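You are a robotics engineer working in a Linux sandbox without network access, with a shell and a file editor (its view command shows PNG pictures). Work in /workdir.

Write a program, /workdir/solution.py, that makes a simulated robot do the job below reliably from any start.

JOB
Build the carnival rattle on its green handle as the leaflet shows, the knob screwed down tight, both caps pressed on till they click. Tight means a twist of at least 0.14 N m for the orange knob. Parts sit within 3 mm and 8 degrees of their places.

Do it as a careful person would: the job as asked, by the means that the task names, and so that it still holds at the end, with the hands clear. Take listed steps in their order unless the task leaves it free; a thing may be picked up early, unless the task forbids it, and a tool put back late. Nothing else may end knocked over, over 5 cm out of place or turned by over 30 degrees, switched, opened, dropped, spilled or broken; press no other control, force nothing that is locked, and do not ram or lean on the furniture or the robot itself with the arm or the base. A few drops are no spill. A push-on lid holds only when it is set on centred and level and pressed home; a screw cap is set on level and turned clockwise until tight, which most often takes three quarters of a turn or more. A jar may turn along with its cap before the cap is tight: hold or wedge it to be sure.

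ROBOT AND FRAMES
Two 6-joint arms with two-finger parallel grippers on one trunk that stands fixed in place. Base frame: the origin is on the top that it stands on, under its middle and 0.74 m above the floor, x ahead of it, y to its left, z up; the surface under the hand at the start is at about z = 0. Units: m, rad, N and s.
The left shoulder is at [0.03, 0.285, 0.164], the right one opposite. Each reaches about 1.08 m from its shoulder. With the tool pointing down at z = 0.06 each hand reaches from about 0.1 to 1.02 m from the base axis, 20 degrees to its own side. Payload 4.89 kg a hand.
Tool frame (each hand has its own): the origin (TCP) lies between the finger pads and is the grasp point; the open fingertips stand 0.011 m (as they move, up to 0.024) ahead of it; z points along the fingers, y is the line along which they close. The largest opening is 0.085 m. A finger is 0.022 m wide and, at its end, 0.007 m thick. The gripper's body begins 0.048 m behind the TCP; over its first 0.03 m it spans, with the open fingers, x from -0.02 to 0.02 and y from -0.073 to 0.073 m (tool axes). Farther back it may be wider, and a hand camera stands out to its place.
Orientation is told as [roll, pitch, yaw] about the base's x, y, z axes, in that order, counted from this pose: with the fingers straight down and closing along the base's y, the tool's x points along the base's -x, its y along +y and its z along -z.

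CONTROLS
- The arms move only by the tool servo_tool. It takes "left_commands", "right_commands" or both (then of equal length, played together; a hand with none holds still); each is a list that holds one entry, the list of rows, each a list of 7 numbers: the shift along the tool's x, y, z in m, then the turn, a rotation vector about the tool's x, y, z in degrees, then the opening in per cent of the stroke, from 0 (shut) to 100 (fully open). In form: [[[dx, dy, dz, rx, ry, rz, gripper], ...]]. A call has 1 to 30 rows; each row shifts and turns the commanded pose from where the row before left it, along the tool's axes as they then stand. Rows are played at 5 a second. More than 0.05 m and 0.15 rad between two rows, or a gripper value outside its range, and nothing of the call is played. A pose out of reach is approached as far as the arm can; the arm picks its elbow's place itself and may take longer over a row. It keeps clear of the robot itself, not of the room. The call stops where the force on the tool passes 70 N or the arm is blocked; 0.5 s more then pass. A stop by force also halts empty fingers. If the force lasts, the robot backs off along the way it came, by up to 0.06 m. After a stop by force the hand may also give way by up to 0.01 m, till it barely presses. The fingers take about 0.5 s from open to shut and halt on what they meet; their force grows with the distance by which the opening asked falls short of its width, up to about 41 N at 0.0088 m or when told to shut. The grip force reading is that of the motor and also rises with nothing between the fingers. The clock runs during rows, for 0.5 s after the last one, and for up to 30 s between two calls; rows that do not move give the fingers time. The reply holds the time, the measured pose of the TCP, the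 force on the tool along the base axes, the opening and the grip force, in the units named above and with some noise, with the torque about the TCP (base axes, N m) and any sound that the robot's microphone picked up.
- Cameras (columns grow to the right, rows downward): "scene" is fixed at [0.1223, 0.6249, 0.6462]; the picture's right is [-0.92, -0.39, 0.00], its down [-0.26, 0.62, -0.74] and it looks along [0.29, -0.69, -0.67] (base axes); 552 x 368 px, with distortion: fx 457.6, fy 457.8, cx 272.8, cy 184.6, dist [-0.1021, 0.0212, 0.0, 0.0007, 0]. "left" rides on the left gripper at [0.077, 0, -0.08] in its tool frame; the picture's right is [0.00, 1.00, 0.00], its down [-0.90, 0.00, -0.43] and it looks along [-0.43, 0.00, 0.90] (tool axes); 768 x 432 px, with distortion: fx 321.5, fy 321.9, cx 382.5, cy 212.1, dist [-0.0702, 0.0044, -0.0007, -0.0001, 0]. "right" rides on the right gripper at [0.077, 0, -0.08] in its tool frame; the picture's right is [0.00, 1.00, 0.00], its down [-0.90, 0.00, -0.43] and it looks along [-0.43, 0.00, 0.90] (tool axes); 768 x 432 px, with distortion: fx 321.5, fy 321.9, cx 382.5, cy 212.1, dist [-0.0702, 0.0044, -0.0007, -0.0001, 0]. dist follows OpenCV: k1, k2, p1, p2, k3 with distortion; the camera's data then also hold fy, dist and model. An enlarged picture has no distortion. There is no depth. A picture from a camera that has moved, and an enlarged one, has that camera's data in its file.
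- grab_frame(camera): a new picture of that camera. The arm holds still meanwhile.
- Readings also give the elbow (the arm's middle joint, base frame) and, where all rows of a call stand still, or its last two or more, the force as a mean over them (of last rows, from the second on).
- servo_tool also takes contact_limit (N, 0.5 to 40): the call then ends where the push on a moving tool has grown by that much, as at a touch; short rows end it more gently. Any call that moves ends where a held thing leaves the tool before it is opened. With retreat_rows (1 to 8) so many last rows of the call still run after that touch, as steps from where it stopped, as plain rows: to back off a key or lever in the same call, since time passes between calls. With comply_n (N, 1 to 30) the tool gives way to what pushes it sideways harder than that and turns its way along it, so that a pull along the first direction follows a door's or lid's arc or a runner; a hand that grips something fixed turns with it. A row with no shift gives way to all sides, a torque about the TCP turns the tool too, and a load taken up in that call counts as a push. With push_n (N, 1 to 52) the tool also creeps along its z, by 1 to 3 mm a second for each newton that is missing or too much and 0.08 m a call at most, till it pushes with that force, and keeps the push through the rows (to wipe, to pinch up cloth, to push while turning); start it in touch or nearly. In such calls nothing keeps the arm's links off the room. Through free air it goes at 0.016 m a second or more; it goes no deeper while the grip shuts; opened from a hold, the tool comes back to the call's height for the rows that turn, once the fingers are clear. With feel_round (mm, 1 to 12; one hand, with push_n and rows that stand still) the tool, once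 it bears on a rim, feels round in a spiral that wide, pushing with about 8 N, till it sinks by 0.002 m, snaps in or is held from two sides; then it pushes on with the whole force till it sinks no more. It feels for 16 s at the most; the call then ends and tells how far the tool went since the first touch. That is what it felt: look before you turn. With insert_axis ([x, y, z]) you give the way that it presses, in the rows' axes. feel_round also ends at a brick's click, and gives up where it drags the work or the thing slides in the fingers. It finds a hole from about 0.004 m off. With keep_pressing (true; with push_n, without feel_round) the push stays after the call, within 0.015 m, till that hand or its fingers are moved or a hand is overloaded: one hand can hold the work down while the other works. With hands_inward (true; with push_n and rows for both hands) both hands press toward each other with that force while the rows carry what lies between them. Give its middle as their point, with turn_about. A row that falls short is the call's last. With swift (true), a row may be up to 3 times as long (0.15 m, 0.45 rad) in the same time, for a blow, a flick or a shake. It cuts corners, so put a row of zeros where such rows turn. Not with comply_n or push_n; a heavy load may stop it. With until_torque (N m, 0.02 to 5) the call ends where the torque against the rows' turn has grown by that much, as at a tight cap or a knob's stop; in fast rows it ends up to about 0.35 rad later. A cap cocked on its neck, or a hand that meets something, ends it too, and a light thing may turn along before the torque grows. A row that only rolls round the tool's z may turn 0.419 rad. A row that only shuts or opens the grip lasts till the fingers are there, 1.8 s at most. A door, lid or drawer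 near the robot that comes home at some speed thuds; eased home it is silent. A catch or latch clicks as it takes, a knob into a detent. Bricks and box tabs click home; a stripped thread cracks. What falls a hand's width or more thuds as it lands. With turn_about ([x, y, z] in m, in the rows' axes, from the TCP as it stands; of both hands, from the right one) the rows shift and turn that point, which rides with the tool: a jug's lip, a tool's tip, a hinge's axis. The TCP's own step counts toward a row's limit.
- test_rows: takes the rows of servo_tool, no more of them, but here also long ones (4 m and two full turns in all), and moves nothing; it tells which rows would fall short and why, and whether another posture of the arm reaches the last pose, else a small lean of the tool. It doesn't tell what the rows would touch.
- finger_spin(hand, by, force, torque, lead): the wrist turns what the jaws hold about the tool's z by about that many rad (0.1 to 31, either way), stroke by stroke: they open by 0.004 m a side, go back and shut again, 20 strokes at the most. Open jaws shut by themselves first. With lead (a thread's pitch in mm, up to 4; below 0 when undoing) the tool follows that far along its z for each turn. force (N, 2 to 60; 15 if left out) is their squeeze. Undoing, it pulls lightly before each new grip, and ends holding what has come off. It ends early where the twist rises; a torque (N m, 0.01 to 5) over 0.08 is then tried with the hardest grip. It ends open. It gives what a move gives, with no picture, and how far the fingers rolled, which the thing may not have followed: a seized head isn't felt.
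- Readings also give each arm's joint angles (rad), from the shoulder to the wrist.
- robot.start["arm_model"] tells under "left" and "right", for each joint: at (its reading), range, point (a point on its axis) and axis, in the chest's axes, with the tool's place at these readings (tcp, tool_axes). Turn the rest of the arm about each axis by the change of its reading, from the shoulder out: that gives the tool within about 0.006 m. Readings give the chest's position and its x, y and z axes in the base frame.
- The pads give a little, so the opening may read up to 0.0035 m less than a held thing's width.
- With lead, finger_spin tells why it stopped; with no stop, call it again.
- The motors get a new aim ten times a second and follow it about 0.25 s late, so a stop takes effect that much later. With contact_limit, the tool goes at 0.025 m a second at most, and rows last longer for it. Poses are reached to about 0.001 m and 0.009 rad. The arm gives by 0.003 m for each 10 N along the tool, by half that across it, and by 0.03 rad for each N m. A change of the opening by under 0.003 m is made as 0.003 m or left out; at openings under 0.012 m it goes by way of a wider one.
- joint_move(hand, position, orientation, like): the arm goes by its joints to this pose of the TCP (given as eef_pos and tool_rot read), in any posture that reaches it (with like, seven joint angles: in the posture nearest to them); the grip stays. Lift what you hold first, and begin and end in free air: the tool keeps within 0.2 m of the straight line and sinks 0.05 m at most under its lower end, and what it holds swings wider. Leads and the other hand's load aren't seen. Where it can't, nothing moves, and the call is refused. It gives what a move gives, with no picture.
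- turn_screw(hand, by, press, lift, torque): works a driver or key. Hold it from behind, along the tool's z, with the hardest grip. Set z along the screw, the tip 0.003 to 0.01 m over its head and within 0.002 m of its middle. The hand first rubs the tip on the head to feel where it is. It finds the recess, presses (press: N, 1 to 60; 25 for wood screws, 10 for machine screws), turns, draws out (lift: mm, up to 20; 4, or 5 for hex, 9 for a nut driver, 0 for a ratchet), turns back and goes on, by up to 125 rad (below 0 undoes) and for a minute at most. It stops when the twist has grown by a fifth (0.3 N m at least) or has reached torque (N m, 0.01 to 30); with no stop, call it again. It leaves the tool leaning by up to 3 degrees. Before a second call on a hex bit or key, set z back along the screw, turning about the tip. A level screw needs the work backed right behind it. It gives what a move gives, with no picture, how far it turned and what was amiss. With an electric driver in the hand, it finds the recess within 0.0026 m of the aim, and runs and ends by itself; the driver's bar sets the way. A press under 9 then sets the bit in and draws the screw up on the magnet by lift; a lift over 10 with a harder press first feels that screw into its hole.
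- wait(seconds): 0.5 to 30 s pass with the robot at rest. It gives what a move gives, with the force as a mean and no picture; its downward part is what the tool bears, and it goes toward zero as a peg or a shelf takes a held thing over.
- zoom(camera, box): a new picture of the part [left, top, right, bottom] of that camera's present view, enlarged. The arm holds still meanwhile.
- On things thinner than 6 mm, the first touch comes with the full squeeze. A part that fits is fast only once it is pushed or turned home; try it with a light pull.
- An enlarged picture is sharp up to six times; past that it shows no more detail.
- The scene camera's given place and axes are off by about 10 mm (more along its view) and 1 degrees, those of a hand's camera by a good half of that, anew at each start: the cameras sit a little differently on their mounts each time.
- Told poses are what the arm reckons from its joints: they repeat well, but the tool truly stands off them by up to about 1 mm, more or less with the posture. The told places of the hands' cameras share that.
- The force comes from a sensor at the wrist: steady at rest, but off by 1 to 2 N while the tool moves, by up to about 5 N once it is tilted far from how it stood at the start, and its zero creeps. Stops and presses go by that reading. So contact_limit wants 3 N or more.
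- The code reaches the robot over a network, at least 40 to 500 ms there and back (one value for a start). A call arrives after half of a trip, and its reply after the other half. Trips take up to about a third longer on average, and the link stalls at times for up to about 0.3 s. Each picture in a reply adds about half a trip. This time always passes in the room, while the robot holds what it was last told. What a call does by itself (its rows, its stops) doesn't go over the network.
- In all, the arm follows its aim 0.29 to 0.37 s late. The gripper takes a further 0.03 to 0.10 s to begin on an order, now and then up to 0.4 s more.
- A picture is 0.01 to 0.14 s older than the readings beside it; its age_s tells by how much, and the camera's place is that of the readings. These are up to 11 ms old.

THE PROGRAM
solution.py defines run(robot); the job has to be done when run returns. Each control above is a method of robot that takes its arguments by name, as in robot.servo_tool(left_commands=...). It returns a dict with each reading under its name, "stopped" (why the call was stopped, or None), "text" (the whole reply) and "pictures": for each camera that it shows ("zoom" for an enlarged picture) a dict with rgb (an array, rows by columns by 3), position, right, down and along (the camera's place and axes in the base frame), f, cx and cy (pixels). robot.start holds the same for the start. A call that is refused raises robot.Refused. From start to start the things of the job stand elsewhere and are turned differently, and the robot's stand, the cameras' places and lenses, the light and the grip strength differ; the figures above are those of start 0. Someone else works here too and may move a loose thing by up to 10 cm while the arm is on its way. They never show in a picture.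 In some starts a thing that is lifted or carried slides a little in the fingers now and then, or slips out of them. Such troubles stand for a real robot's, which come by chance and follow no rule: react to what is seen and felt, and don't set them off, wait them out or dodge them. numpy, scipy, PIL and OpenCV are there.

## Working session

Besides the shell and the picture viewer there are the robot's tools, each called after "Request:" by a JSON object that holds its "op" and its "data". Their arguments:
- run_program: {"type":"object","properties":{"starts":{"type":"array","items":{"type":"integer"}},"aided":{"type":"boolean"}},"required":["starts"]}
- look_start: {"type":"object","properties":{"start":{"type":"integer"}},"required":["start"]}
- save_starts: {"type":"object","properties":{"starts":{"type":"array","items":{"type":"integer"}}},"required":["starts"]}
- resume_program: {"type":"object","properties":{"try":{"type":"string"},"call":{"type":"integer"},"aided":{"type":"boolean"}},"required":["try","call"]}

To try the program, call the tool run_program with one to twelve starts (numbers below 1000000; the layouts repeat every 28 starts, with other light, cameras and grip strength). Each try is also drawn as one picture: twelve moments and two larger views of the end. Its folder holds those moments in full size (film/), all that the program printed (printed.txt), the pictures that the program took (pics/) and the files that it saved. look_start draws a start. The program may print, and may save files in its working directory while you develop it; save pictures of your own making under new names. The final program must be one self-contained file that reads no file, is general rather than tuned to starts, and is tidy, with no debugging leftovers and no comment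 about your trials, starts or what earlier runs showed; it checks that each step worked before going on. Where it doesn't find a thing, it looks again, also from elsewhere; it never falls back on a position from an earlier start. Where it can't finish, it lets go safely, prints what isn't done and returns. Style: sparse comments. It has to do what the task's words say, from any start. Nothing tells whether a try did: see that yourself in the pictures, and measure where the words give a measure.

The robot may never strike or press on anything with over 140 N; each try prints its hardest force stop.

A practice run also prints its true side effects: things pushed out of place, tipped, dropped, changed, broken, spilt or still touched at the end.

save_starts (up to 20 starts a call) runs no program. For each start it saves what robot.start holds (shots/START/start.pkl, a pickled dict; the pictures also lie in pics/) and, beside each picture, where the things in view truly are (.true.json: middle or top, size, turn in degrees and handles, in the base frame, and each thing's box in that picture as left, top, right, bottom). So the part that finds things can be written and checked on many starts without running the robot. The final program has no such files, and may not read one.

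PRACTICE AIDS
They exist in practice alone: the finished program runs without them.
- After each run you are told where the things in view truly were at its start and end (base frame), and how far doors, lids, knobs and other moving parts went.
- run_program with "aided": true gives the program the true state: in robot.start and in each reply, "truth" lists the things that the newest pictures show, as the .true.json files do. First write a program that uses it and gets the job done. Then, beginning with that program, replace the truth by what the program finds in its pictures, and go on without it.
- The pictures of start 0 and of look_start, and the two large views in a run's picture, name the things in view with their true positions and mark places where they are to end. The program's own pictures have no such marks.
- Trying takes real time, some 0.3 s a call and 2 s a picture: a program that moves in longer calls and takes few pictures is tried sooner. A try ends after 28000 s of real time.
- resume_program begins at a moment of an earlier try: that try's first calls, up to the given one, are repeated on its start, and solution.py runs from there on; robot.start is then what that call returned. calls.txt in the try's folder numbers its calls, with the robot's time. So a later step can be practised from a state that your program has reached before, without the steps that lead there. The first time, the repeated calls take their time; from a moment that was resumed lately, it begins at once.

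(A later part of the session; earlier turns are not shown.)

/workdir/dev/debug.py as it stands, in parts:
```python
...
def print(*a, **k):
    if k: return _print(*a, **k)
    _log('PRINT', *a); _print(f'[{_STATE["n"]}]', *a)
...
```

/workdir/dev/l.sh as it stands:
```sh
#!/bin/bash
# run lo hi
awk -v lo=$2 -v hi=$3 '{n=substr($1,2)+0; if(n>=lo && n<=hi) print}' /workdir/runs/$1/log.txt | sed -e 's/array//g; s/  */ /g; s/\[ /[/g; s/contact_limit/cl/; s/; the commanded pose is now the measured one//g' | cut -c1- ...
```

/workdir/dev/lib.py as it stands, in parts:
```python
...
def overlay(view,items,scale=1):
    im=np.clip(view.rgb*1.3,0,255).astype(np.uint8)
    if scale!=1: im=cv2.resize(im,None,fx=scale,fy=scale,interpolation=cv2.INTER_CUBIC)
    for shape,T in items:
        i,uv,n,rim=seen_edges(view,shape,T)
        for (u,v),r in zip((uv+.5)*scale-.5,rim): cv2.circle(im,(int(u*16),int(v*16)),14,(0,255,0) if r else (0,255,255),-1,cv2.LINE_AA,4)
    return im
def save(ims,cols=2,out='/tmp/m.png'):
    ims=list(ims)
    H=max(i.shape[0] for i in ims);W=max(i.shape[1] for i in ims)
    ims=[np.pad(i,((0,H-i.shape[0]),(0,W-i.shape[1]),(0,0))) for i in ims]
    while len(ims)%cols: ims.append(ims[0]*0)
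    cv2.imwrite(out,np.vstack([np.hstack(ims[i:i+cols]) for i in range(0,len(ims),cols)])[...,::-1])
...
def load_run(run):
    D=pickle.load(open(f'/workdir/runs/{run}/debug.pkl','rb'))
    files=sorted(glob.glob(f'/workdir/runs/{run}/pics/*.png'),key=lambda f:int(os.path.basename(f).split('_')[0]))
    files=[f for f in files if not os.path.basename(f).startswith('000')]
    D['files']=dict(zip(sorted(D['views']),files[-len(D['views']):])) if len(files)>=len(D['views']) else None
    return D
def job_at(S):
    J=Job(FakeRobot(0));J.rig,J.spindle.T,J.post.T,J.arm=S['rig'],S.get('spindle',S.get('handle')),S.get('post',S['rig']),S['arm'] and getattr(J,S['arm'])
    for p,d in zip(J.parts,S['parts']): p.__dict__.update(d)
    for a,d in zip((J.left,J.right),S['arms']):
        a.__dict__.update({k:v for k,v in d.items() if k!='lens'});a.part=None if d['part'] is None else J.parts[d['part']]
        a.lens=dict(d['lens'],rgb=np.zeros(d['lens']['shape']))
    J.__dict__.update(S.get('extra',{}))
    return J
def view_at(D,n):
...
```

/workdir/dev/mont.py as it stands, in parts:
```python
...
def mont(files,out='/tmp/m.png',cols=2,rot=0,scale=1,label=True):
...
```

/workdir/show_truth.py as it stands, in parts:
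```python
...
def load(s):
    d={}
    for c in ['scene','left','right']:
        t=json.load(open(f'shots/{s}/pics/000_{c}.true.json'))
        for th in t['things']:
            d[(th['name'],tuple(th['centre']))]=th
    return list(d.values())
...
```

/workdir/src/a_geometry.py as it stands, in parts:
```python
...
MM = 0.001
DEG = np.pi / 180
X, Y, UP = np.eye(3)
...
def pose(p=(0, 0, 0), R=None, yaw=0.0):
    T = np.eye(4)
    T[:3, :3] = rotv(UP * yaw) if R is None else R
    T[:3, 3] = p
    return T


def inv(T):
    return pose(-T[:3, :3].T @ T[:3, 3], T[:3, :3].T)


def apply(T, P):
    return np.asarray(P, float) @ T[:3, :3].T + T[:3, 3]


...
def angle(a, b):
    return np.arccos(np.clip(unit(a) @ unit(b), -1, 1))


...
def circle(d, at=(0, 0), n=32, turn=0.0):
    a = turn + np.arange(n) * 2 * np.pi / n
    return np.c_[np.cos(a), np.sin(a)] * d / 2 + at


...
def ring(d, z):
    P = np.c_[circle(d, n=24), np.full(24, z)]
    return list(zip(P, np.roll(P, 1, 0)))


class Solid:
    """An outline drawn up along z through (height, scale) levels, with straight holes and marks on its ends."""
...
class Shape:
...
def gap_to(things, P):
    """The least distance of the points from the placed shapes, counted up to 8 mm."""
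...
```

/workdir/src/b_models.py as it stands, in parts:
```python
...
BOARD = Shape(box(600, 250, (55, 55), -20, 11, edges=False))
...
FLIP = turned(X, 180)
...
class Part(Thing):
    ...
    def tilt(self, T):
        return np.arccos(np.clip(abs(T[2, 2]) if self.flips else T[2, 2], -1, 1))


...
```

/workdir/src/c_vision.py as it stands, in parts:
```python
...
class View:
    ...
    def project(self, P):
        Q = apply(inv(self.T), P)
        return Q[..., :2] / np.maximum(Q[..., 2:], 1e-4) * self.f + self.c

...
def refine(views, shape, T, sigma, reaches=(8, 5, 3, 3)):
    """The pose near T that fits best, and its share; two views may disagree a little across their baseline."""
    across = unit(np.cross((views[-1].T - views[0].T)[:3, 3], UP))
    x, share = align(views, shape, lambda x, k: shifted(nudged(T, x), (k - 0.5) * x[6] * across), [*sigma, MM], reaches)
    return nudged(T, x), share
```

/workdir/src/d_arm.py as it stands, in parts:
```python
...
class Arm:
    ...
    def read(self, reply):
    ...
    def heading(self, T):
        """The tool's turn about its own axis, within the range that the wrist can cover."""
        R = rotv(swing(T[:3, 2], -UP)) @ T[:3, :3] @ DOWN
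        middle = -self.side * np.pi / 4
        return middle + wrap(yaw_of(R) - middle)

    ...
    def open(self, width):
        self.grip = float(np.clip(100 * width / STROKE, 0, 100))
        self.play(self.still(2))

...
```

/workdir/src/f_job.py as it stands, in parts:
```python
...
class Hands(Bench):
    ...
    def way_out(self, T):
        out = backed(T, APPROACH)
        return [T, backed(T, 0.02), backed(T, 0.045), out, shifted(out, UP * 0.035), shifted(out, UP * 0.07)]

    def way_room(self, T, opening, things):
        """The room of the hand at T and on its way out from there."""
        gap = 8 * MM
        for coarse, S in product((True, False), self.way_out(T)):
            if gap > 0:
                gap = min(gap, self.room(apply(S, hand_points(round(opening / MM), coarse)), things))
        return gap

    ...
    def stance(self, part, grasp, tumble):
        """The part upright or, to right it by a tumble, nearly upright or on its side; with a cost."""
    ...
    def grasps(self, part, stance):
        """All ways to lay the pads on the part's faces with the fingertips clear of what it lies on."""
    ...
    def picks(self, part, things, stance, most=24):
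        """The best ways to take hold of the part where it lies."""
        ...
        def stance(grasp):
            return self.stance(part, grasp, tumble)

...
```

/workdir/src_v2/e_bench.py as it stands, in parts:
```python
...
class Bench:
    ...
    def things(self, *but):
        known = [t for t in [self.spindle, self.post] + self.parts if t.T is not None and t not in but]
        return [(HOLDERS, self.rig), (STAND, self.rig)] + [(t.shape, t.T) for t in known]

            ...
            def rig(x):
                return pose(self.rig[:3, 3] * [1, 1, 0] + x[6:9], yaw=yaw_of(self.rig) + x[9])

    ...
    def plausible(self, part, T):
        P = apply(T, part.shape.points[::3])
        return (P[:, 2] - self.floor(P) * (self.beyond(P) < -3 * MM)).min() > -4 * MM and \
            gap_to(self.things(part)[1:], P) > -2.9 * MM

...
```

View /tmp/m.png

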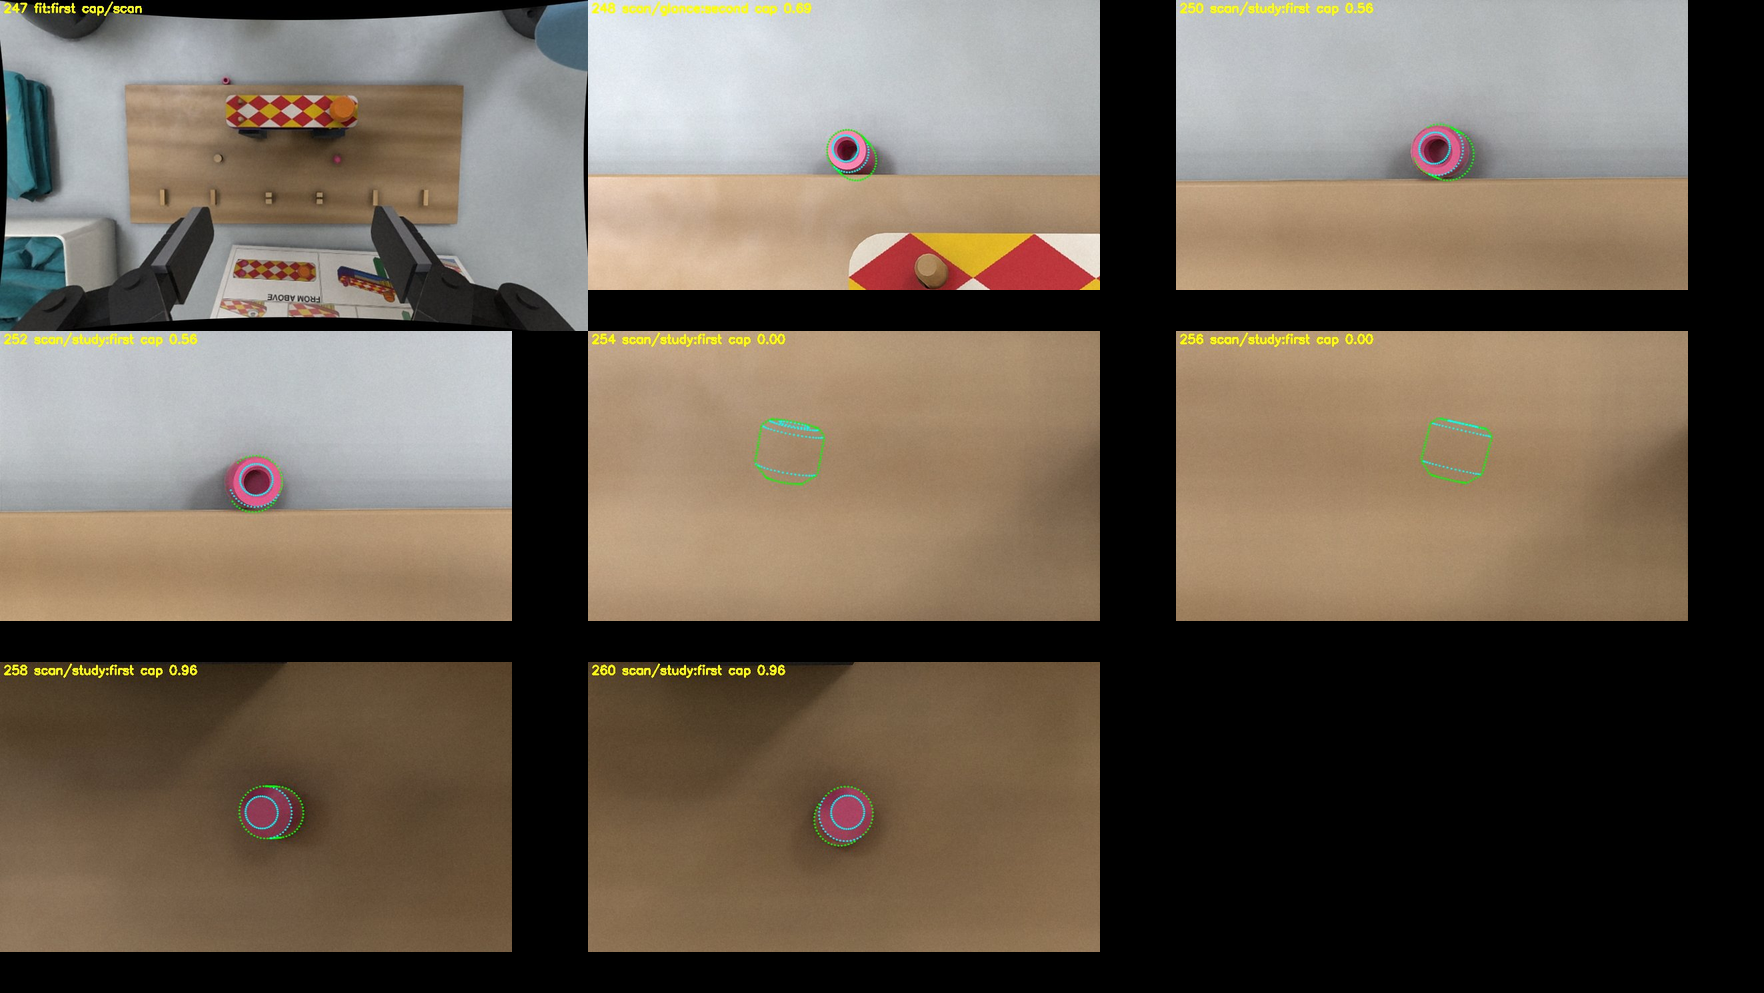

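```bash
cd /workdir && cat dev/lib.py dev/plan1.py dev/sub.py
```

```text
import pickle,glob,sys,os,json,time
for _f in sorted(glob.glob('/workdir/src/*.py')): exec(compile(open(_f).read(),_f,'exec'))
np.set_printoptions(suppress=True,linewidth=200,precision=2)
def overlay(view,items,scale=1):
    im=np.clip(view.rgb*1.3,0,255).astype(np.uint8)
    if scale!=1: im=cv2.resize(im,None,fx=scale,fy=scale,interpolation=cv2.INTER_CUBIC)
    for shape,T in items:
        i,uv,n,rim=seen_edges(view,shape,T)
        for (u,v),r in zip((uv+.5)*scale-.5,rim): cv2.circle(im,(int(u*16),int(v*16)),14,(0,255,0) if r else (0,255,255),-1,cv2.LINE_AA,4)
    return im
def save(ims,cols=2,out='/tmp/m.png'):
    ims=list(ims)
    H=max(i.shape[0] for i in ims);W=max(i.shape[1] for i in ims)
    ims=[np.pad(i,((0,H-i.shape[0]),(0,W-i.shape[1]),(0,0))) for i in ims]
    while len(ims)%cols: ims.append(ims[0]*0)
    cv2.imwrite(out,np.vstack([np.hstack(ims[i:i+cols]) for i in range(0,len(ims),cols)])[...,::-1])
class FakeRobot:
    class Refused(Exception): pass
    def __init__(s,n=0): s.start=pickle.load(open(f'/workdir/shots/{n}/start.pkl','rb'))
def load_run(run):
    D=pickle.load(open(f'/workdir/runs/{run}/debug.pkl','rb'))
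    files=sorted(glob.glob(f'/workdir/runs/{run}/pics/*.png'),key=lambda f:int(os.path.basename(f).split('_')[0]))
    files=[f for f in files if not os.path.basename(f).startswith('000')]
    D['files']=dict(zip(sorted(D['views']),files[-len(D['views']):])) if len(files)>=len(D['views']) else None
    return D
def job_at(S):
    J=Job(FakeRobot(0));J.rig,J.spindle.T,J.post.T,J.arm=S['rig'],S.get('spindle',S.get('handle')),S.get('post',S['rig']),S['arm'] and getattr(J,S['arm'])
    for p,d in zip(J.parts,S['parts']): p.__dict__.update(d)
    for a,d in zip((J.left,J.right),S['arms']):
        a.__dict__.update({k:v for k,v in d.items() if k!='lens'});a.part=None if d['part'] is None else J.parts[d['part']]
        a.lens=dict(d['lens'],rgb=np.zeros(d['lens']['shape']))
    J.__dict__.update(S.get('extra',{}))
    return J
def view_at(D,n):
    d=D['views'][n];J=job_at(d['state']);J.arm.T,J.arm.width=d['tool'],d['w']
    rgb=cv2.imread(D['files'][n])[...,::-1].copy()
    if 'zoom' not in D['files'][n]:
        lens=J.arm.lens;K=np.array([[lens['f'],0,lens['cx']],[0,lens['fy'],lens['cy']],[0,0,1]],float)
        wide=np.round(np.array(rgb.shape[1::-1])*1.15).astype(int);flat=np.array([[lens['f'],0,wide[0]/2],[0,lens['f'],wide[1]/2],[0,0,1]])
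        rgb=cv2.remap(rgb,*cv2.initUndistortRectifyMap(K,np.array(lens['dist'],float),None,flat,tuple(wide),cv2.CV_32FC1),cv2.INTER_LINEAR)
    return J,View(dict(rgb=rgb,f=d['f'],cx=d['c'][0],cy=d['c'][1]),d['T'])
exec(open('/workdir/dev/lib.py').read())
sys.path.insert(0,'/workdir');from show_truth import load
NAMES=dict(zip(['blue side plate','yellow cog','purple slotted block','thin wooden tongue','red checked side plate','white washer','orange knob'],range(7)))
def world(n):
    J=Job(FakeRobot(n));T=load(n);ref=[t for t in T if t['name']=='thin wooden tongue']
    H=np.array(ref[0]['centre'][:2])+[-0.13,0.055] if ref else np.array([t for t in T if t['name']=='red checked side plate'][0]['centre'][:2])+[-0.13,0.243]
    J.rig=J.spindle.T=J.post.T=pose([*H,0],yaw=-np.pi/2);k=7
    for t in T:
        if t['name']=='pink cap': p=J.parts[k];k+=1
        elif t['name'] in NAMES: p=J.parts[NAMES[t['name']]]
        else: continue
        ax=Y if abs(t['centre'][0]-H[0]-.19)<.01 else -X
        p.T=pose(t['centre'],rotv(ax*t['tilt']*DEG)@rotv(UP*t['yaw']*DEG))
    for p in J.parts:
        if p.home is not None: p.T=J.rig@p.home
    J.use=lambda a:setattr(J,'arm',a);J.arm=J.left;J.locate=lambda p:None
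    for a in(J.left,J.right): a.reaches=lambda w:True
    return J
def desc(J,p,plan):
    if not plan: return 'NONE'
    return f'{J.arm.name[0]}'+'>'.join(f'{J.arm.heading(T@plan.grasp)/DEG:.0f}/{angle((T@plan.grasp)[:3,2],-UP)/DEG:.0f}' for T in (p.T,plan.goal))+f' c{plan.cost:.1f} b{plan.bite*1e3:.1f}'
if __name__=='__main__':
  for n in map(int,sys.argv[1:]):
    J=world(n);out=[];t=time.time()
    def aside(p):
        plan=J.plan(p,J.free_places(p),tumble=True)
        out.append(f'ASIDE {p.name} {desc(J,p,plan)}'+(f' to {apply(inv(J.rig),plan.goal[:3,3])[:2]*1e3}' if plan else ''))
        if plan: p.T=plan.goal
        return bool(plan)
    J.set_aside=aside
    for p in J.parts:
        if not p.long and p.T is not None: J.clear_site(p)
    for p in J.parts:
        seat=J.seat(p)
        if p.T is not None:
            plan=J.plan(p,[seat@turned(UP,360*k/p.turns) for k in range(p.turns)],drop=J.threaded(p))
            if plan is None or plan.cost>1.3 or len(sys.argv)<4: out.append(f'{p.name} {desc(J,p,plan)}')
        p.T=seat
    print(n,f'{time.time()-t:.0f}s',' | '.join(out),flush=True)
def sub(p, *pairs):
    p='/workdir/'+p; s=open(p).read()
    for a,b in pairs:
        assert s.count(a)>=1, (p,a)
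        s=s.replace(a,b)
    open(p,'w').write(s)
```

```bash
cd /workdir && cat > dev/t2.py <<'EOF'
exec(open('/workdir/dev/lib.py').read())
D=load_run('023_start2')
ims=[]
for a,b in ((326,328),(374,376)):
    (J,v1),(J2,v2)=view_at(D,a),view_at(D,b)
    part=J2.caps[1]
    for v in (v1,v2): v.screens=J2.things(part)
    for way in (pose(),FLIP):
        T=J2.rig@pose((.1756,-.0779,.006))@way
        T,s=refine([v1,v2],part.shape,T,[3*MM]*3+[6*DEG]*3,(14,10,7,5,3,3))
        print(a,s,apply(inv(J2.rig),T[:3,3])*1e3,part.tilt(T)/DEG,J2.plausible(part,T))
        for v in (v1,v2):
            im=overlay(v,[(part.shape,T)],3);c=(v.project(T[:3,3])*3).astype(int);ims.append(im[max(0,c[1]-170):c[1]+170,max(0,c[0]-170):c[0]+170])
save(ims,4)
EOF
python3 dev/t2.py
```

```text
326 0.7796610169491526 [176.4  -77.72   5.35] 2.873553803073612 True
326 0.5127388535031847 [176.06 -77.83   5.38] 174.42348604137098 True
374 0.706766917293233 [175.14 -77.41   8.2 ] 3.4800649388976614 True
374 0.5923566878980892 [175.5  -77.55   8.14] 174.2474651160482 True
```

View /tmp/m.png

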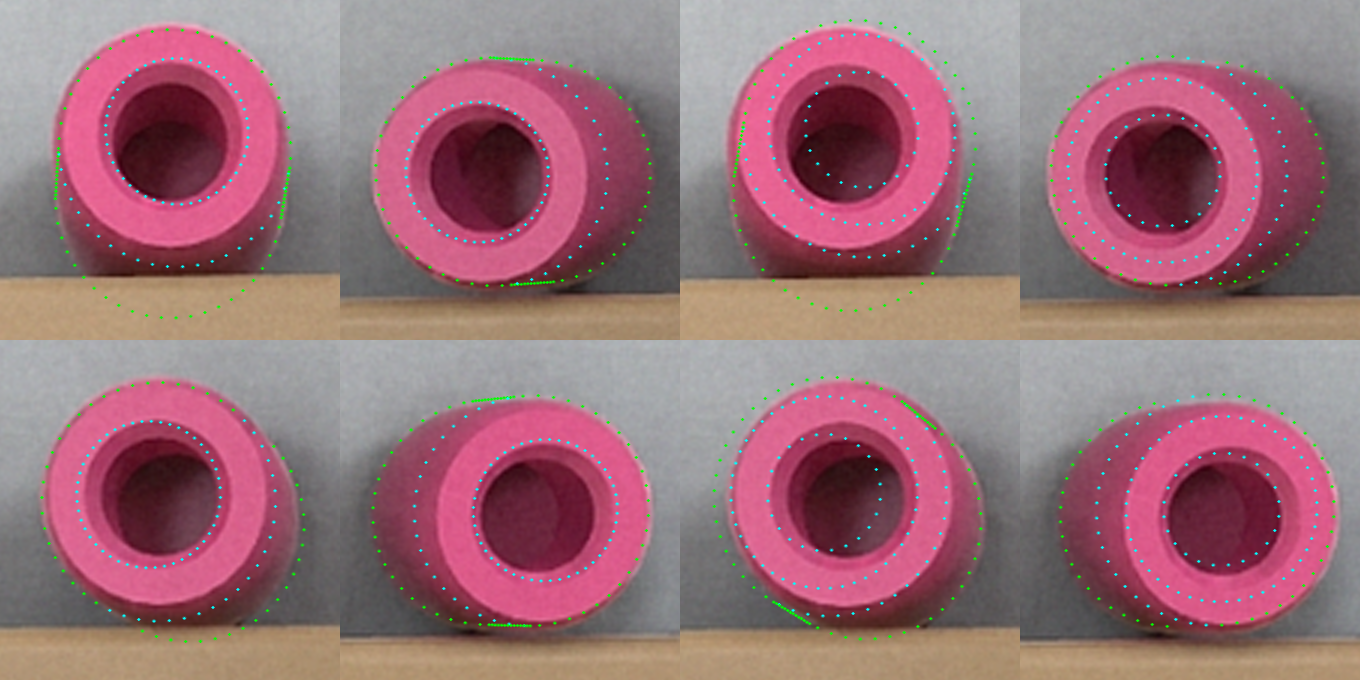

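```bash
cd /workdir && grep -E "glance (first|second) cap|set_aside|study second" runs/023_start24/log.txt | sed -e 's/array//g; s/  */ /g' | cut -c1-90 | head -24; dev/l.sh 023_start24 445 450 200 | tail -12
cat > dev/t3.py <<'EOF'
exec(open('/workdir/dev/lib.py').read())
D=load_run('023_start24')
J=job_at(D['snaps'][447]);p=J.caps[1];print(apply(inv(J.rig),p.T[:3,3])*1e3)
J.use=lambda a:setattr(J,'arm',a)
for a in(J.left,J.right): a.reaches=lambda w:True
things=J.things(p)
for arm in (J.right,J.left):
    J.arm=arm
    G=list(J.grasps(p,lambda g:J.stance(p,g,True)));print(len(G))
    n=[0,0,0]
    for plan in G:
        T=p.T@plan.grasp;load=apply(inv(plan.grasp),p.shape.points[::4])
        gap=J.way_room(T,plan.width+5*MM,things)
        if gap>0.8*MM:
            n[0]+=1
            if all(gap_to(things, apply(S, load)) > -1.4 * MM for S in J.way_out(T)[1:]): n[1]+=1
    print(n)
EOF
python3 dev/t3.py
```

```text
[36 56s] glance first cap (([60.13, 42.12, 17.03]), ([-0., -0., 90.]), 0)
[40 68s] glance second cap (([141.28, -12.08, 17.07]), ([ 0., 0., 90.]), 0)
[40 68s] >> set_aside:first cap
[45 85s] glance first cap (([60.34, 42.18, 17.23]), ([ 0., 0., 90.]), 0)
[53 100s] fit 53 set_aside:first cap/measure_hold 0.88 131 (([-110.17, 39.19, 190.81]), ([
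[61 119s] >> set_aside:second cap
[170 232s] glance first cap (([-109.98, 38.99, 17.05]), ([ 0., 0., 90.]), 0)
[177 246s] glance second cap (([140.61, -11.65, 17.09]), ([ 0., 0., 90.]), 0)
[193 267s] glance first cap (([-109.64, 38.99, 17.04]), ([ 0. , 0. , 97.5]), 0)
[200 281s] glance second cap (([140.2 , -11.85, 17.1 ]), ([ 0., 0., 90.]), 0)
[246 366s] glance first cap (([-109.48, 39.29, 17.05]), ([ 0., 0., 90.]), 0)
[254 386s] glance second cap (([141.25, -11.5 , 17.07]), ([ 0., 0., 90.]), 0)
[325 510s] glance first cap (([-109.42, 38.47, 17.05]), ([ 0. , 0. , 97.5]), 0)
[328 514s] glance second cap (([141.02, -11.69, 17.09]), ([ 0., 0., 90.]), 0)
[398 644s] glance first cap (([-110.22, 38.97, 17.07]), ([ 0., 0., 90.]), 0)
[405 652s] glance second cap (([141.95, -12.07, 17.08]), ([ 0., 0., 90.]), 0)
[422 776s] glance first cap (([-109.99, 38.85, 17.34]), ([-0., -0., 90.]), 0)
[447 830s] >> set_aside:second cap
[455 854s] glance second cap (([141.38, -12.07, 17.07]), ([ 0. , 0. , 97.5]), 0)
[456 860s] >> set_aside:second cap
[464 884s] glance second cap (([141.8 , -11.8 , 17.08]), ([ 0., 0., 90.]), 0)
[465 890s] >> set_aside:second cap
[473 914s] glance second cap (([141.06, -11.64, 17.07]), ([ 0., 0., 90.]), 0)
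[474 920s] >> set_aside:second cap
[446 824s] > fit:second cap
[446 824s] >> plan:second cap
[447 830s] servo r 16 p [422.2 -680.3 377.7] r [0.2 0. 0.2] F [-0.4 -0.1 0.4] M [0. -0.08 -0.03] w 0.0 
[447 830s] >> set_aside:second cap
[447 830s] >>> plan:second cap
[448 834s] servo l 2 p [421.5 679.7 379.8] r [0. -0.1 0.1] F [-0.1 -0.7 -0.1] M [0.11 -0.01 0.01] w 0.0211 
[449 838s] servo r 2 p [421.2 -680. 378.5] r [0.1 0. 0.3] F [-0.1 -0.2 -0.4] M [0.02 -0.06 -0.03] w 0.0 
[449 838s] TROUBLE there is no way to take the second cap
[449 838s] PRINT Trying again: there is no way to take the second cap
[449 838s] > fit:second cap
[449 838s] >> scan
[450 845s] servo l 21 p [357.9 -106.4 274.9] r [0.2 22.3 0.1] F [-0.6 0.5 -0.6] M [-0.07 -0.03 0.03] w 0.0853 
[141.95 -12.07  17.08]
1512
[0, 0, 0]
1512
[0, 0, 0]
```

```bash
cd /workdir && cat > dev/t2.py <<'EOF'
exec(open('/workdir/dev/lib.py').read())
D=load_run('023_start2')
pairs=[(view_at(D,a),view_at(D,b)) for a,b in ((326,328),(374,376),(250,252))]
def ring2(d,z): return ring(d,z)
for sc,zc,d in product((0.88,0.91,0.94),(-5.0,-5.4),(6.2,7.0,7.3)):
    cap = Shape(Solid(circle(13.1, n=48), [(-6, sc), zc, 3.5, (6, 0.61)], 'pink', step=0.6, lines=ring(d, -6)))
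    out=[]
    for (J,v1),(J2,v2) in pairs:
        for v in (v1,v2): v.screens=[(BOARD,J.rig)]
        for way in (FLIP,pose()):
            T=J2.rig@pose((.1756,-.0779,.006))@way
            T,s=refine([v1,v2],cap,T,[3*MM]*3+[6*DEG]*3,(14,10,7,5,3,3));out.append(round(s,2))
    print(sc,zc,d,np.array(out))
EOF
python3 dev/t2.py
```

```text
0.88 -5.0 6.2 [0.74 0.8  0.71 0.7  0.62 0.68]
0.88 -5.0 7.0 [0.68 0.8  0.66 0.7  0.56 0.68]
0.88 -5.0 7.3 [0.6  0.8  0.61 0.7  0.58 0.68]
0.88 -5.4 6.2 [0.79 0.78 0.72 0.71 0.64 0.67]
0.88 -5.4 7.0 [0.69 0.78 0.73 0.71 0.62 0.67]
0.88 -5.4 7.3 [0.69 0.78 0.7  0.71 0.65 0.67]
0.91 -5.0 6.2 [0.82 0.8  0.8  0.7  0.72 0.68]
0.91 -5.0 7.0 [0.8  0.8  0.75 0.7  0.66 0.68]
0.91 -5.0 7.3 [0.8  0.8  0.7  0.7  0.61 0.68]
0.91 -5.4 6.2 [0.74 0.78 0.72 0.71 0.66 0.67]
0.91 -5.4 7.0 [0.69 0.78 0.68 0.71 0.55 0.67]
0.91 -5.4 7.3 [0.67 0.78 0.65 0.71 0.59 0.67]
0.94 -5.0 6.2 [0.88 0.8  0.81 0.7  0.81 0.68]
0.94 -5.0 7.0 [0.85 0.8  0.78 0.7  0.77 0.68]
0.94 -5.0 7.3 [0.82 0.8  0.79 0.7  0.78 0.68]
0.94 -5.4 6.2 [0.88 0.78 0.79 0.71 0.8  0.67]
0.94 -5.4 7.0 [0.85 0.78 0.75 0.71 0.73 0.67]
0.94 -5.4 7.3 [0.83 0.78 0.73 0.71 0.7  0.67]
```

```bash
cd /workdir && dev/l.sh 023_start24 61 123 250 | cut -c1-230 | awk 'NR<14 || NR>60' | head -30
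cat > dev/t3.py <<'EOF'
exec(open('/workdir/dev/lib.py').read())
D=load_run('023_start24')
J=job_at(D['snaps'][61]);p=J.caps[1];print(apply(inv(J.rig),p.T[:3,3])*1e3, J.rig[:3,3])
J.use=lambda a:setattr(J,'arm',a)
for a in(J.left,J.right): a.reaches=lambda w:True
things=J.things(p)
for arm in (J.right,J.left):
    J.arm=arm
    for plan in J.picks(p,things,lambda g:J.stance(p,g,True),12):
        T=p.T@plan.grasp;print(arm.name,round(plan.cost,2),round(arm.heading(T)/DEG),round(angle(T[:3,2],-UP)/DEG),T[:3,3]*1e3,T[:3,2],plan.opening)
EOF
python3 dev/t3.py
```

```text
[61 119s] servo r 4 p [276.8 44.6 209.1] r [0.1 0.5 29.8] F [0.1 0.1 -0.5] M [-0.03 0.01 0. ] w 0.0205 
[61 119s] > clear_site:second cap
[61 119s] >> set_aside:second cap
[61 119s] >>> plan:second cap
[62 119s] test_rows right hand would fall short: row 4 (row 4: the arm would meet the robot's body; short by 0.02 m and 0.0 rad; another posture of the arm reaches the last pose)
[63 119s] test_rows right hand would fall short: row 4 (row 4: the arm would meet the robot's body; short by 0.02 m and 0.0 rad; another posture of the arm reaches the last pose)
[64 119s] test_rows right hand would fall short: row 4 (row 4: the arm would meet the robot's body; short by 0.02 m and 0.0 rad; another posture of the arm reaches the last pose)
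[65 119s] test_rows right hand would fall short: row 4, 11 (row 4: the arm would meet the robot's body; short by 0.02 m and 0.0 rad; no clear posture reaches the last pose from her
[66 119s] test_rows right hand would fall short: row 4, 8, 9, 10 (row 4: the arm would meet the robot's body; short by 0.02 m and 0.0 rad; another posture of the arm reaches the la
[67 119s] test_rows right hand would fall short: row 4, 8, 9, 10 (row 4: the arm would meet the robot's body; short by 0.02 m and 0.0 rad; another posture of the arm reaches the la
[68 119s] test_rows right hand would fall short: row 4 (row 4: the arm would meet the robot's body; short by 0.02 m and 0.0 rad; another posture of the arm reaches the last pose)
[69 119s] test_rows right hand would fall short: row 4 (row 4: the arm would meet the robot's body; short by 0.003 m and 0.0 rad; another posture of the arm reaches the last pose)
[70 119s] test_rows right hand would fall short: row 4 (row 4: the arm would meet the robot's body; short by 0.003 m and 0.0 rad; another posture of the arm reaches the last pose)
[118 134s] test_rows left hand would fall short: row 2, 3, 4, 5, 6, 7, 8, 9, 10 (row 2: the arm would meet the other arm; short by 0.05 m and 0.087 rad; no clear posture reaches the
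[119 134s] test_rows left hand would fall short: row 2, 3, 4, 5, 6, 7, 8, 9 (row 2: the arm would meet the other arm; short by 0.05 m and 0.087 rad; another posture of the arm reach
[120 134s] test_rows left hand would fall short: row 2, 3, 4, 5, 6, 7, 8, 9, 10, 11, 12 (row 2: the arm would meet the other arm; short by 0.051 m and 0.087 rad; no clear posture re
[121 134s] test_rows left hand would fall short: row 2, 3, 4, 5, 6, 7, 8, 9, 10, 11, 12 (row 2: the arm would meet the other arm; short by 0.051 m and 0.087 rad; no clear posture re
[122 134s] test_rows left hand would fall short: row 2, 3, 4, 5, 6, 7, 8, 9, 10, 11, 12 (row 2: the arm would meet the other arm; short by 0.065 m and 0.122 rad; no clear posture re
[122 134s] > fit:blue plate
[122 134s] >> plan:blue plate
[123 134s] plan left cost 0.32 heading/lean [(-90, 0), (-90, 0)] tilt 0 bite 9.5 open 10
[123 134s] >> grasp:blue plate
[141.28 -12.08  17.07] [ 0.24 -0.07  0.  ]
right 1.8 90 10 [ 225.65 -218.3    38.53] [ 0.    0.17 -0.98] 0.023
right 2.64 90 6 [ 225.65 -216.6    38.01] [ 0.    0.11 -0.99] 0.023
right 2.87 90 10 [ 225.65 -215.25   38.53] [ 0.    0.17 -0.98] 0.023
right 3.3 -90 10 [ 225.65 -218.3    38.53] [ 0.    0.17 -0.98] 0.023
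right 3.58 90 14 [ 225.65 -217.03   38.93] [ 0.    0.24 -0.97] 0.023
right 3.7 75 10 [ 222.55 -217.89   38.53] [ 0.04  0.17 -0.98] 0.023
right 4.13 -90 6 [ 225.65 -216.6    38.01] [ 0.    0.11 -0.99] 0.023
right 4.36 -90 10 [ 225.65 -215.25   38.53] [ 0.    0.17 -0.98] 0.023
right 4.59 90 14 [ 225.65 -214.45   38.93] [ 0.    0.24 -0.97] 0.023
right 5.07 -90 14 [ 225.65 -217.03   38.93] [ 0.    0.24 -0.97] 0.023
right 6.08 -90 14 [ 225.65 -214.45   38.93] [ 0.    0.24 -0.97] 0.023
right 6.36 -105 10 [ 222.55 -217.89   38.53] [ 0.04  0.17 -0.98] 0.023
left 2.3 90 10 [ 225.65 -218.3    38.53] [ 0.    0.17 -0.98] 0.023
left 2.63 90 14 [ 225.65 -217.03   38.93] [ 0.    0.24 -0.97] 0.023
left 2.8 -90 10 [ 225.65 -218.3    38.53] [ 0.    0.17 -0.98] 0.023
left 3.13 90 6 [ 225.65 -216.6    38.01] [ 0.    0.11 -0.99] 0.023
left 3.14 -90 14 [ 225.65 -217.03   38.93] [ 0.    0.24 -0.97] 0.023
left 3.36 90 10 [ 225.65 -215.25   38.53] [ 0.    0.17 -0.98] 0.023
left 3.6 75 10 [ 222.55 -217.89   38.53] [ 0.04  0.17 -0.98] 0.023
left 3.64 90 14 [ 225.65 -214.45   38.93] [ 0.    0.24 -0.97] 0.023
left 3.64 -90 6 [ 225.65 -216.6    38.01] [ 0.    0.11 -0.99] 0.023
left 3.87 -90 10 [ 225.65 -215.25   38.53] [ 0.    0.17 -0.98] 0.023
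left 4.14 -90 14 [ 225.65 -214.45   38.93] [ 0.    0.24 -0.97] 0.023
left 4.27 -105 10 [ 222.55 -217.89   38.53] [ 0.04  0.17 -0.98] 0.023
```

```bash
cd /workdir && grep -E "^\[(6[2-9]|[7-9][0-9]|1[01][0-9]) " runs/023_start24/log.txt | sed -e 's/^\[[0-9]* [0-9]*s\] //; s/hand would fall short//; s/the arm would//' | cut -c1-110 | sort | uniq -c | sort -rn | head -20; cat dev/e_reach.py; python3 - <<'EOF'
import pickle,numpy as np
S=pickle.load(open('/workdir/shots/0/start.pkl','rb'))
print({k:(np.round(v,3).tolist() if not isinstance(v,(str,dict)) else v) for k,v in S['arm_model']['right'].items()})
EOF
```

```text
      8 test_rows right : row 5 (row 5:  meet the robot's body; short by 0.02 m and 0.0 rad; another posture of the ar
      5 test_rows right : row 4 (row 4:  meet the robot's body; short by 0.02 m and 0.0 rad; another posture of the ar
      5 test_rows right : row 4 (row 4:  meet the robot's body; short by 0.003 m and 0.0 rad; another posture of the a
      4 test_rows right : row 4 (row 4:  meet the robot's body; short by 0.019 m and 0.0 rad; another posture of the a
      4 test_rows left : row 2, 3, 4, 5, 6, 7, 8, 9, 10, 11 (row 2:  meet the other arm; short by 0.065 m and 0.122 ra
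      4 test_rows left : row 2, 3, 4, 5, 6, 7, 8, 9, 10, 11 (row 2:  meet the other arm; short by 0.051 m and 0.087 ra
      4 test_rows left : row 2, 3, 4, 5, 6, 7, 8, 9, 10 (row 2:  meet the other arm; short by 0.065 m and 0.122 rad; n
      4 test_rows left : row 2, 3, 4, 5, 6, 7, 8, 9, 10 (row 2:  meet the other arm; short by 0.051 m and 0.087 rad; n
      2 test_rows right : row 4, 8, 9, 10 (row 4:  meet the robot's body; short by 0.02 m and 0.0 rad; another posture
      2 test_rows right : row 4, 8, 9, 10 (row 4:  meet the robot's body; short by 0.019 m and 0.0 rad; another postur
      2 test_rows left : row 2, 3, 4, 5, 6, 7, 8, 9, 10, 11, 12, 13 (row 2:  meet the other arm; short by 0.051 m and 
      2 test_rows left : row 2, 3, 4, 5, 6, 7, 8, 9, 10, 11, 12 (row 2:  meet the other arm; short by 0.065 m and 0.12
      2 test_rows left : row 2, 3, 4, 5, 6, 7, 8, 9, 10, 11, 12 (row 2:  meet the other arm; short by 0.051 m and 0.08
      2 test_rows left : row 2, 3, 4, 5, 6, 7, 8, 9 (row 2:  meet the other arm; short by 0.051 m and 0.087 rad; no cl
      1 test_rows right : row 5, 13 (row 5:  meet the robot's body; short by 0.02 m and 0.0 rad; no clear posture reac
      1 test_rows right : row 4, 8, 9, 10 (row 4:  meet the robot's body; short by 0.003 m and 0.0 rad; another postur
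      1 test_rows right : row 4, 11 (row 4:  meet the robot's body; short by 0.02 m and 0.0 rad; no clear posture reac
      1 test_rows right : row 4, 11 (row 4:  meet the robot's body; short by 0.019 m and 0.0 rad; no clear posture rea
      1 test_rows left : row 2, 3, 4, 5, 6, 7, 8, 9, 10 (row 2:  meet the other arm; short by 0.05 m and 0.087 rad; no
      1 test_rows left : row 2, 3, 4, 5, 6, 7, 8, 9 (row 2:  meet the other arm; short by 0.05 m and 0.087 rad; no cle

def experiment(robot):
    job = Job(robot)
    job.use(job.right)
    arm = job.arm
    arm.move(pose((0.38, -0.2, 0.3), DOWN))
    base = np.array([0.06, -0.42, 0])
    out = {}
    for x in np.arange(0.12, 0.27, 0.025):
        for y in np.arange(-0.40, 0.05, 0.04):
            for h in (-45, 0, 45, 90, 135):
                for lean in (0, 21):
                    if lean and out[(x, y, h, 0)][0]: continue
                    away = unit(np.array([x, y, 0]) - base)
                    T = pose((x, y, 0.04), tool_rotation(h * DEG, np.cross(UP, away) * lean * DEG))
                    o = backed(T, APPROACH)
                    rows = arm.rows(arm.route(arm.aim, o) + [T], 4, np.pi)
                    t = robot._r.test_rows(right_commands=[rows])['text']
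                    out[(x, y, h, lean)] = ('every row' in t, t[:300])
    pickle.dump(out, open('reach.pkl', 'wb'))Traceback (most recent call last):
  File "<stdin>", line 3, in <module>
    return _wrapfunc(a, 'round', decimals=decimals, out=out)
    return _wrapit(obj, method, *args, **kwds)
    result = getattr(arr, method)(*args, **kwds)
numpy._core._exceptions._UFuncOutputCastingError: Cannot cast ufunc 'multiply' output from dtype('float64') to dtype('bool') with casting rule 'same_kind'
```

```bash
cd /workdir && grep -hE "fit [0-9]+ scan/glance" runs/02[023]_*/log.txt | sed -E 's/.*scan\/glance:([a-z ]+) ([0-9.]+) .*/\1,\2/' | python3 -c "
import sys,collections,numpy as np
d=collections.defaultdict(list)
for l in sys.stdin:
    a,b=l.strip().split(',');d[a].append(float(b))
for k,v in d.items(): print(k.ljust(14),len(v),np.histogram(v,[0,.5,.6,.7,.75,.8,.85,.9,1.01])[0])
"; grep -E "fit [0-9]+ scan/study:tongue" runs/023_start27/log.txt runs/023_start23/log.txt | sed -e 's/array//g; s/  */ /g' | cut -d' ' -f4- | awk 'NR%2' | cut -c1-110 | head -30
```

```text
blue plate     31 [ 0  0  0  0  0  1 27  3]
checked plate  59 [ 0  0  0  0  0  0  0 59]
tongue         58 [14  0  0  0  1  1  1 41]
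block          31 [ 0  0  0  0  0  0  0 31]
cog            31 [ 0  0  0  0  0  0  0 31]
knob           68 [ 0  0  0  0  0  0  3 65]
washer         60 [ 1  0  0  0  0 13 10 36]
first cap      71 [ 0  0  0  0  0  1  7 63]
second cap     87 [ 1  1  7  1  0  1  2 74]
208 scan/study:tongue 0.54 273 (([ 76.17, -48.57, 15.01]), ([ 1.1 , 133.19, 120.38]))
212 scan/study:tongue 0.52 209 (([ 64.53, -20.37, 94.2 ]), ([ 0.15, -5.27, -179.8 ]))
216 scan/study:tongue 0.51 222 (([ 88.52, -42.92, 83.39]), ([85.13, 2.61, -4.12]))
220 scan/study:tongue 0.81 222 (([100.33, -49.51, 17.71]), ([93.13, -1. , -0.29]))
236 scan/study:tongue 0.69 297 (([100.57, -49.1 , 12.21]), ([88.3 , -0.48, -0.82]))
252 scan/study:tongue 0.74 297 (([100.03, -49.51, 12.3 ]), ([ 1.24, 122.88, 131.2 ]))
268 scan/study:tongue 0.87 248 (([100.54, -49.47, 14.33]), ([ 1.02, 117.61, 135.63]))
284 scan/study:tongue 0.5 273 (([ 78.38, -49.45, 27.66]), ([ -9.14, 122.66, 121.4 ]))
288 scan/study:tongue 0.76 135 (([ 60.4 , -18.12, 88.2 ]), ([ 0.17, -2.45, -179.89]))
292 scan/study:tongue 0.84 176 (([61.86, -7.29, 85.06]), ([-16.99, 116.03, 120.44]))
306 scan/study:tongue 0.82 293 (([100.39, -49.69, 13.34]), ([98.26, -0.59, -0.87]))
322 scan/study:tongue 0.54 75 (([ 64.94, -50.79, -17.75]), ([ -3.81, -127.42, -125.32]))
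326 scan/study:tongue 0.91 0 (([79.48, -4.42, 86.77]), ([-11.95, 118.91, 113.68]))
190 scan/study:tongue 0.23 321 (([221.28, 179.73, 31.93]), ([-2.95, 7.45, 50.08]))
194 scan/study:tongue 0.95 321 (([100.13, -34.46, 22.77]), ([0.65, 0.08, 0.19]))
208 scan/study:tongue 0.41 321 (([ 73.92, -44.09, 15.95]), ([ -1.07, 131.44, 122.52]))
212 scan/study:tongue 0.99 321 (([100.44, -34.52, 22.55]), ([ -0.27, 0.7 , -179.73]))
226 scan/study:tongue 0.44 321 (([ 71.53, -35.51, 13.07]), ([0.76, 0.18, 0.26]))
230 scan/study:tongue 0.99 321 (([100.47, -34.88, 22.4 ]), ([ -0.21, -0.82, -179.72]))
244 scan/study:tongue 0.4 282 (([ 71.85, -35.79, 17.11]), ([ 22.13, -0.47, 176.73]))
248 scan/study:tongue 0.96 297 (([100.42, -34.99, 23.01]), ([ 0.77, -0.23, 0.22]))
262 scan/study:tongue 0.19 299 (([277.51, 171.98, 19.71]), ([ 15.3 , -34.71, 50.21]))
266 scan/study:tongue 0.99 297 (([100.37, -34.85, 22.49]), ([ 0.63, -0.03, 0.28]))
280 scan/study:tongue 0.77 154 (([ 79.09, -37.32, 17.3 ]), ([ -0.45, -7.27, -179.62]))
284 scan/study:tongue 1.0 321 (([100.37, -34.85, 22.58]), ([0.55, 0.2 , 0.32]))
298 scan/study:tongue 0.7 293 (([ 83.18, -34.39, 16.86]), ([ 0.47, -0.65, 0.31]))
302 scan/study:tongue 0.99 321 (([100.52, -34.91, 22.79]), ([ -0.19, -0.8 , -179.7 ]))
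```

```bash
cd /workdir && python3 - <<'EOF'
import sys;sys.path.insert(0,'dev');from mont import mont
mont([f'runs/023_start27/v{n:04d}.jpg' for n in (200,208,220,222,236,292)],cols=3,scale=0.7,label=False)
EOF
```

```text
(no output)
```

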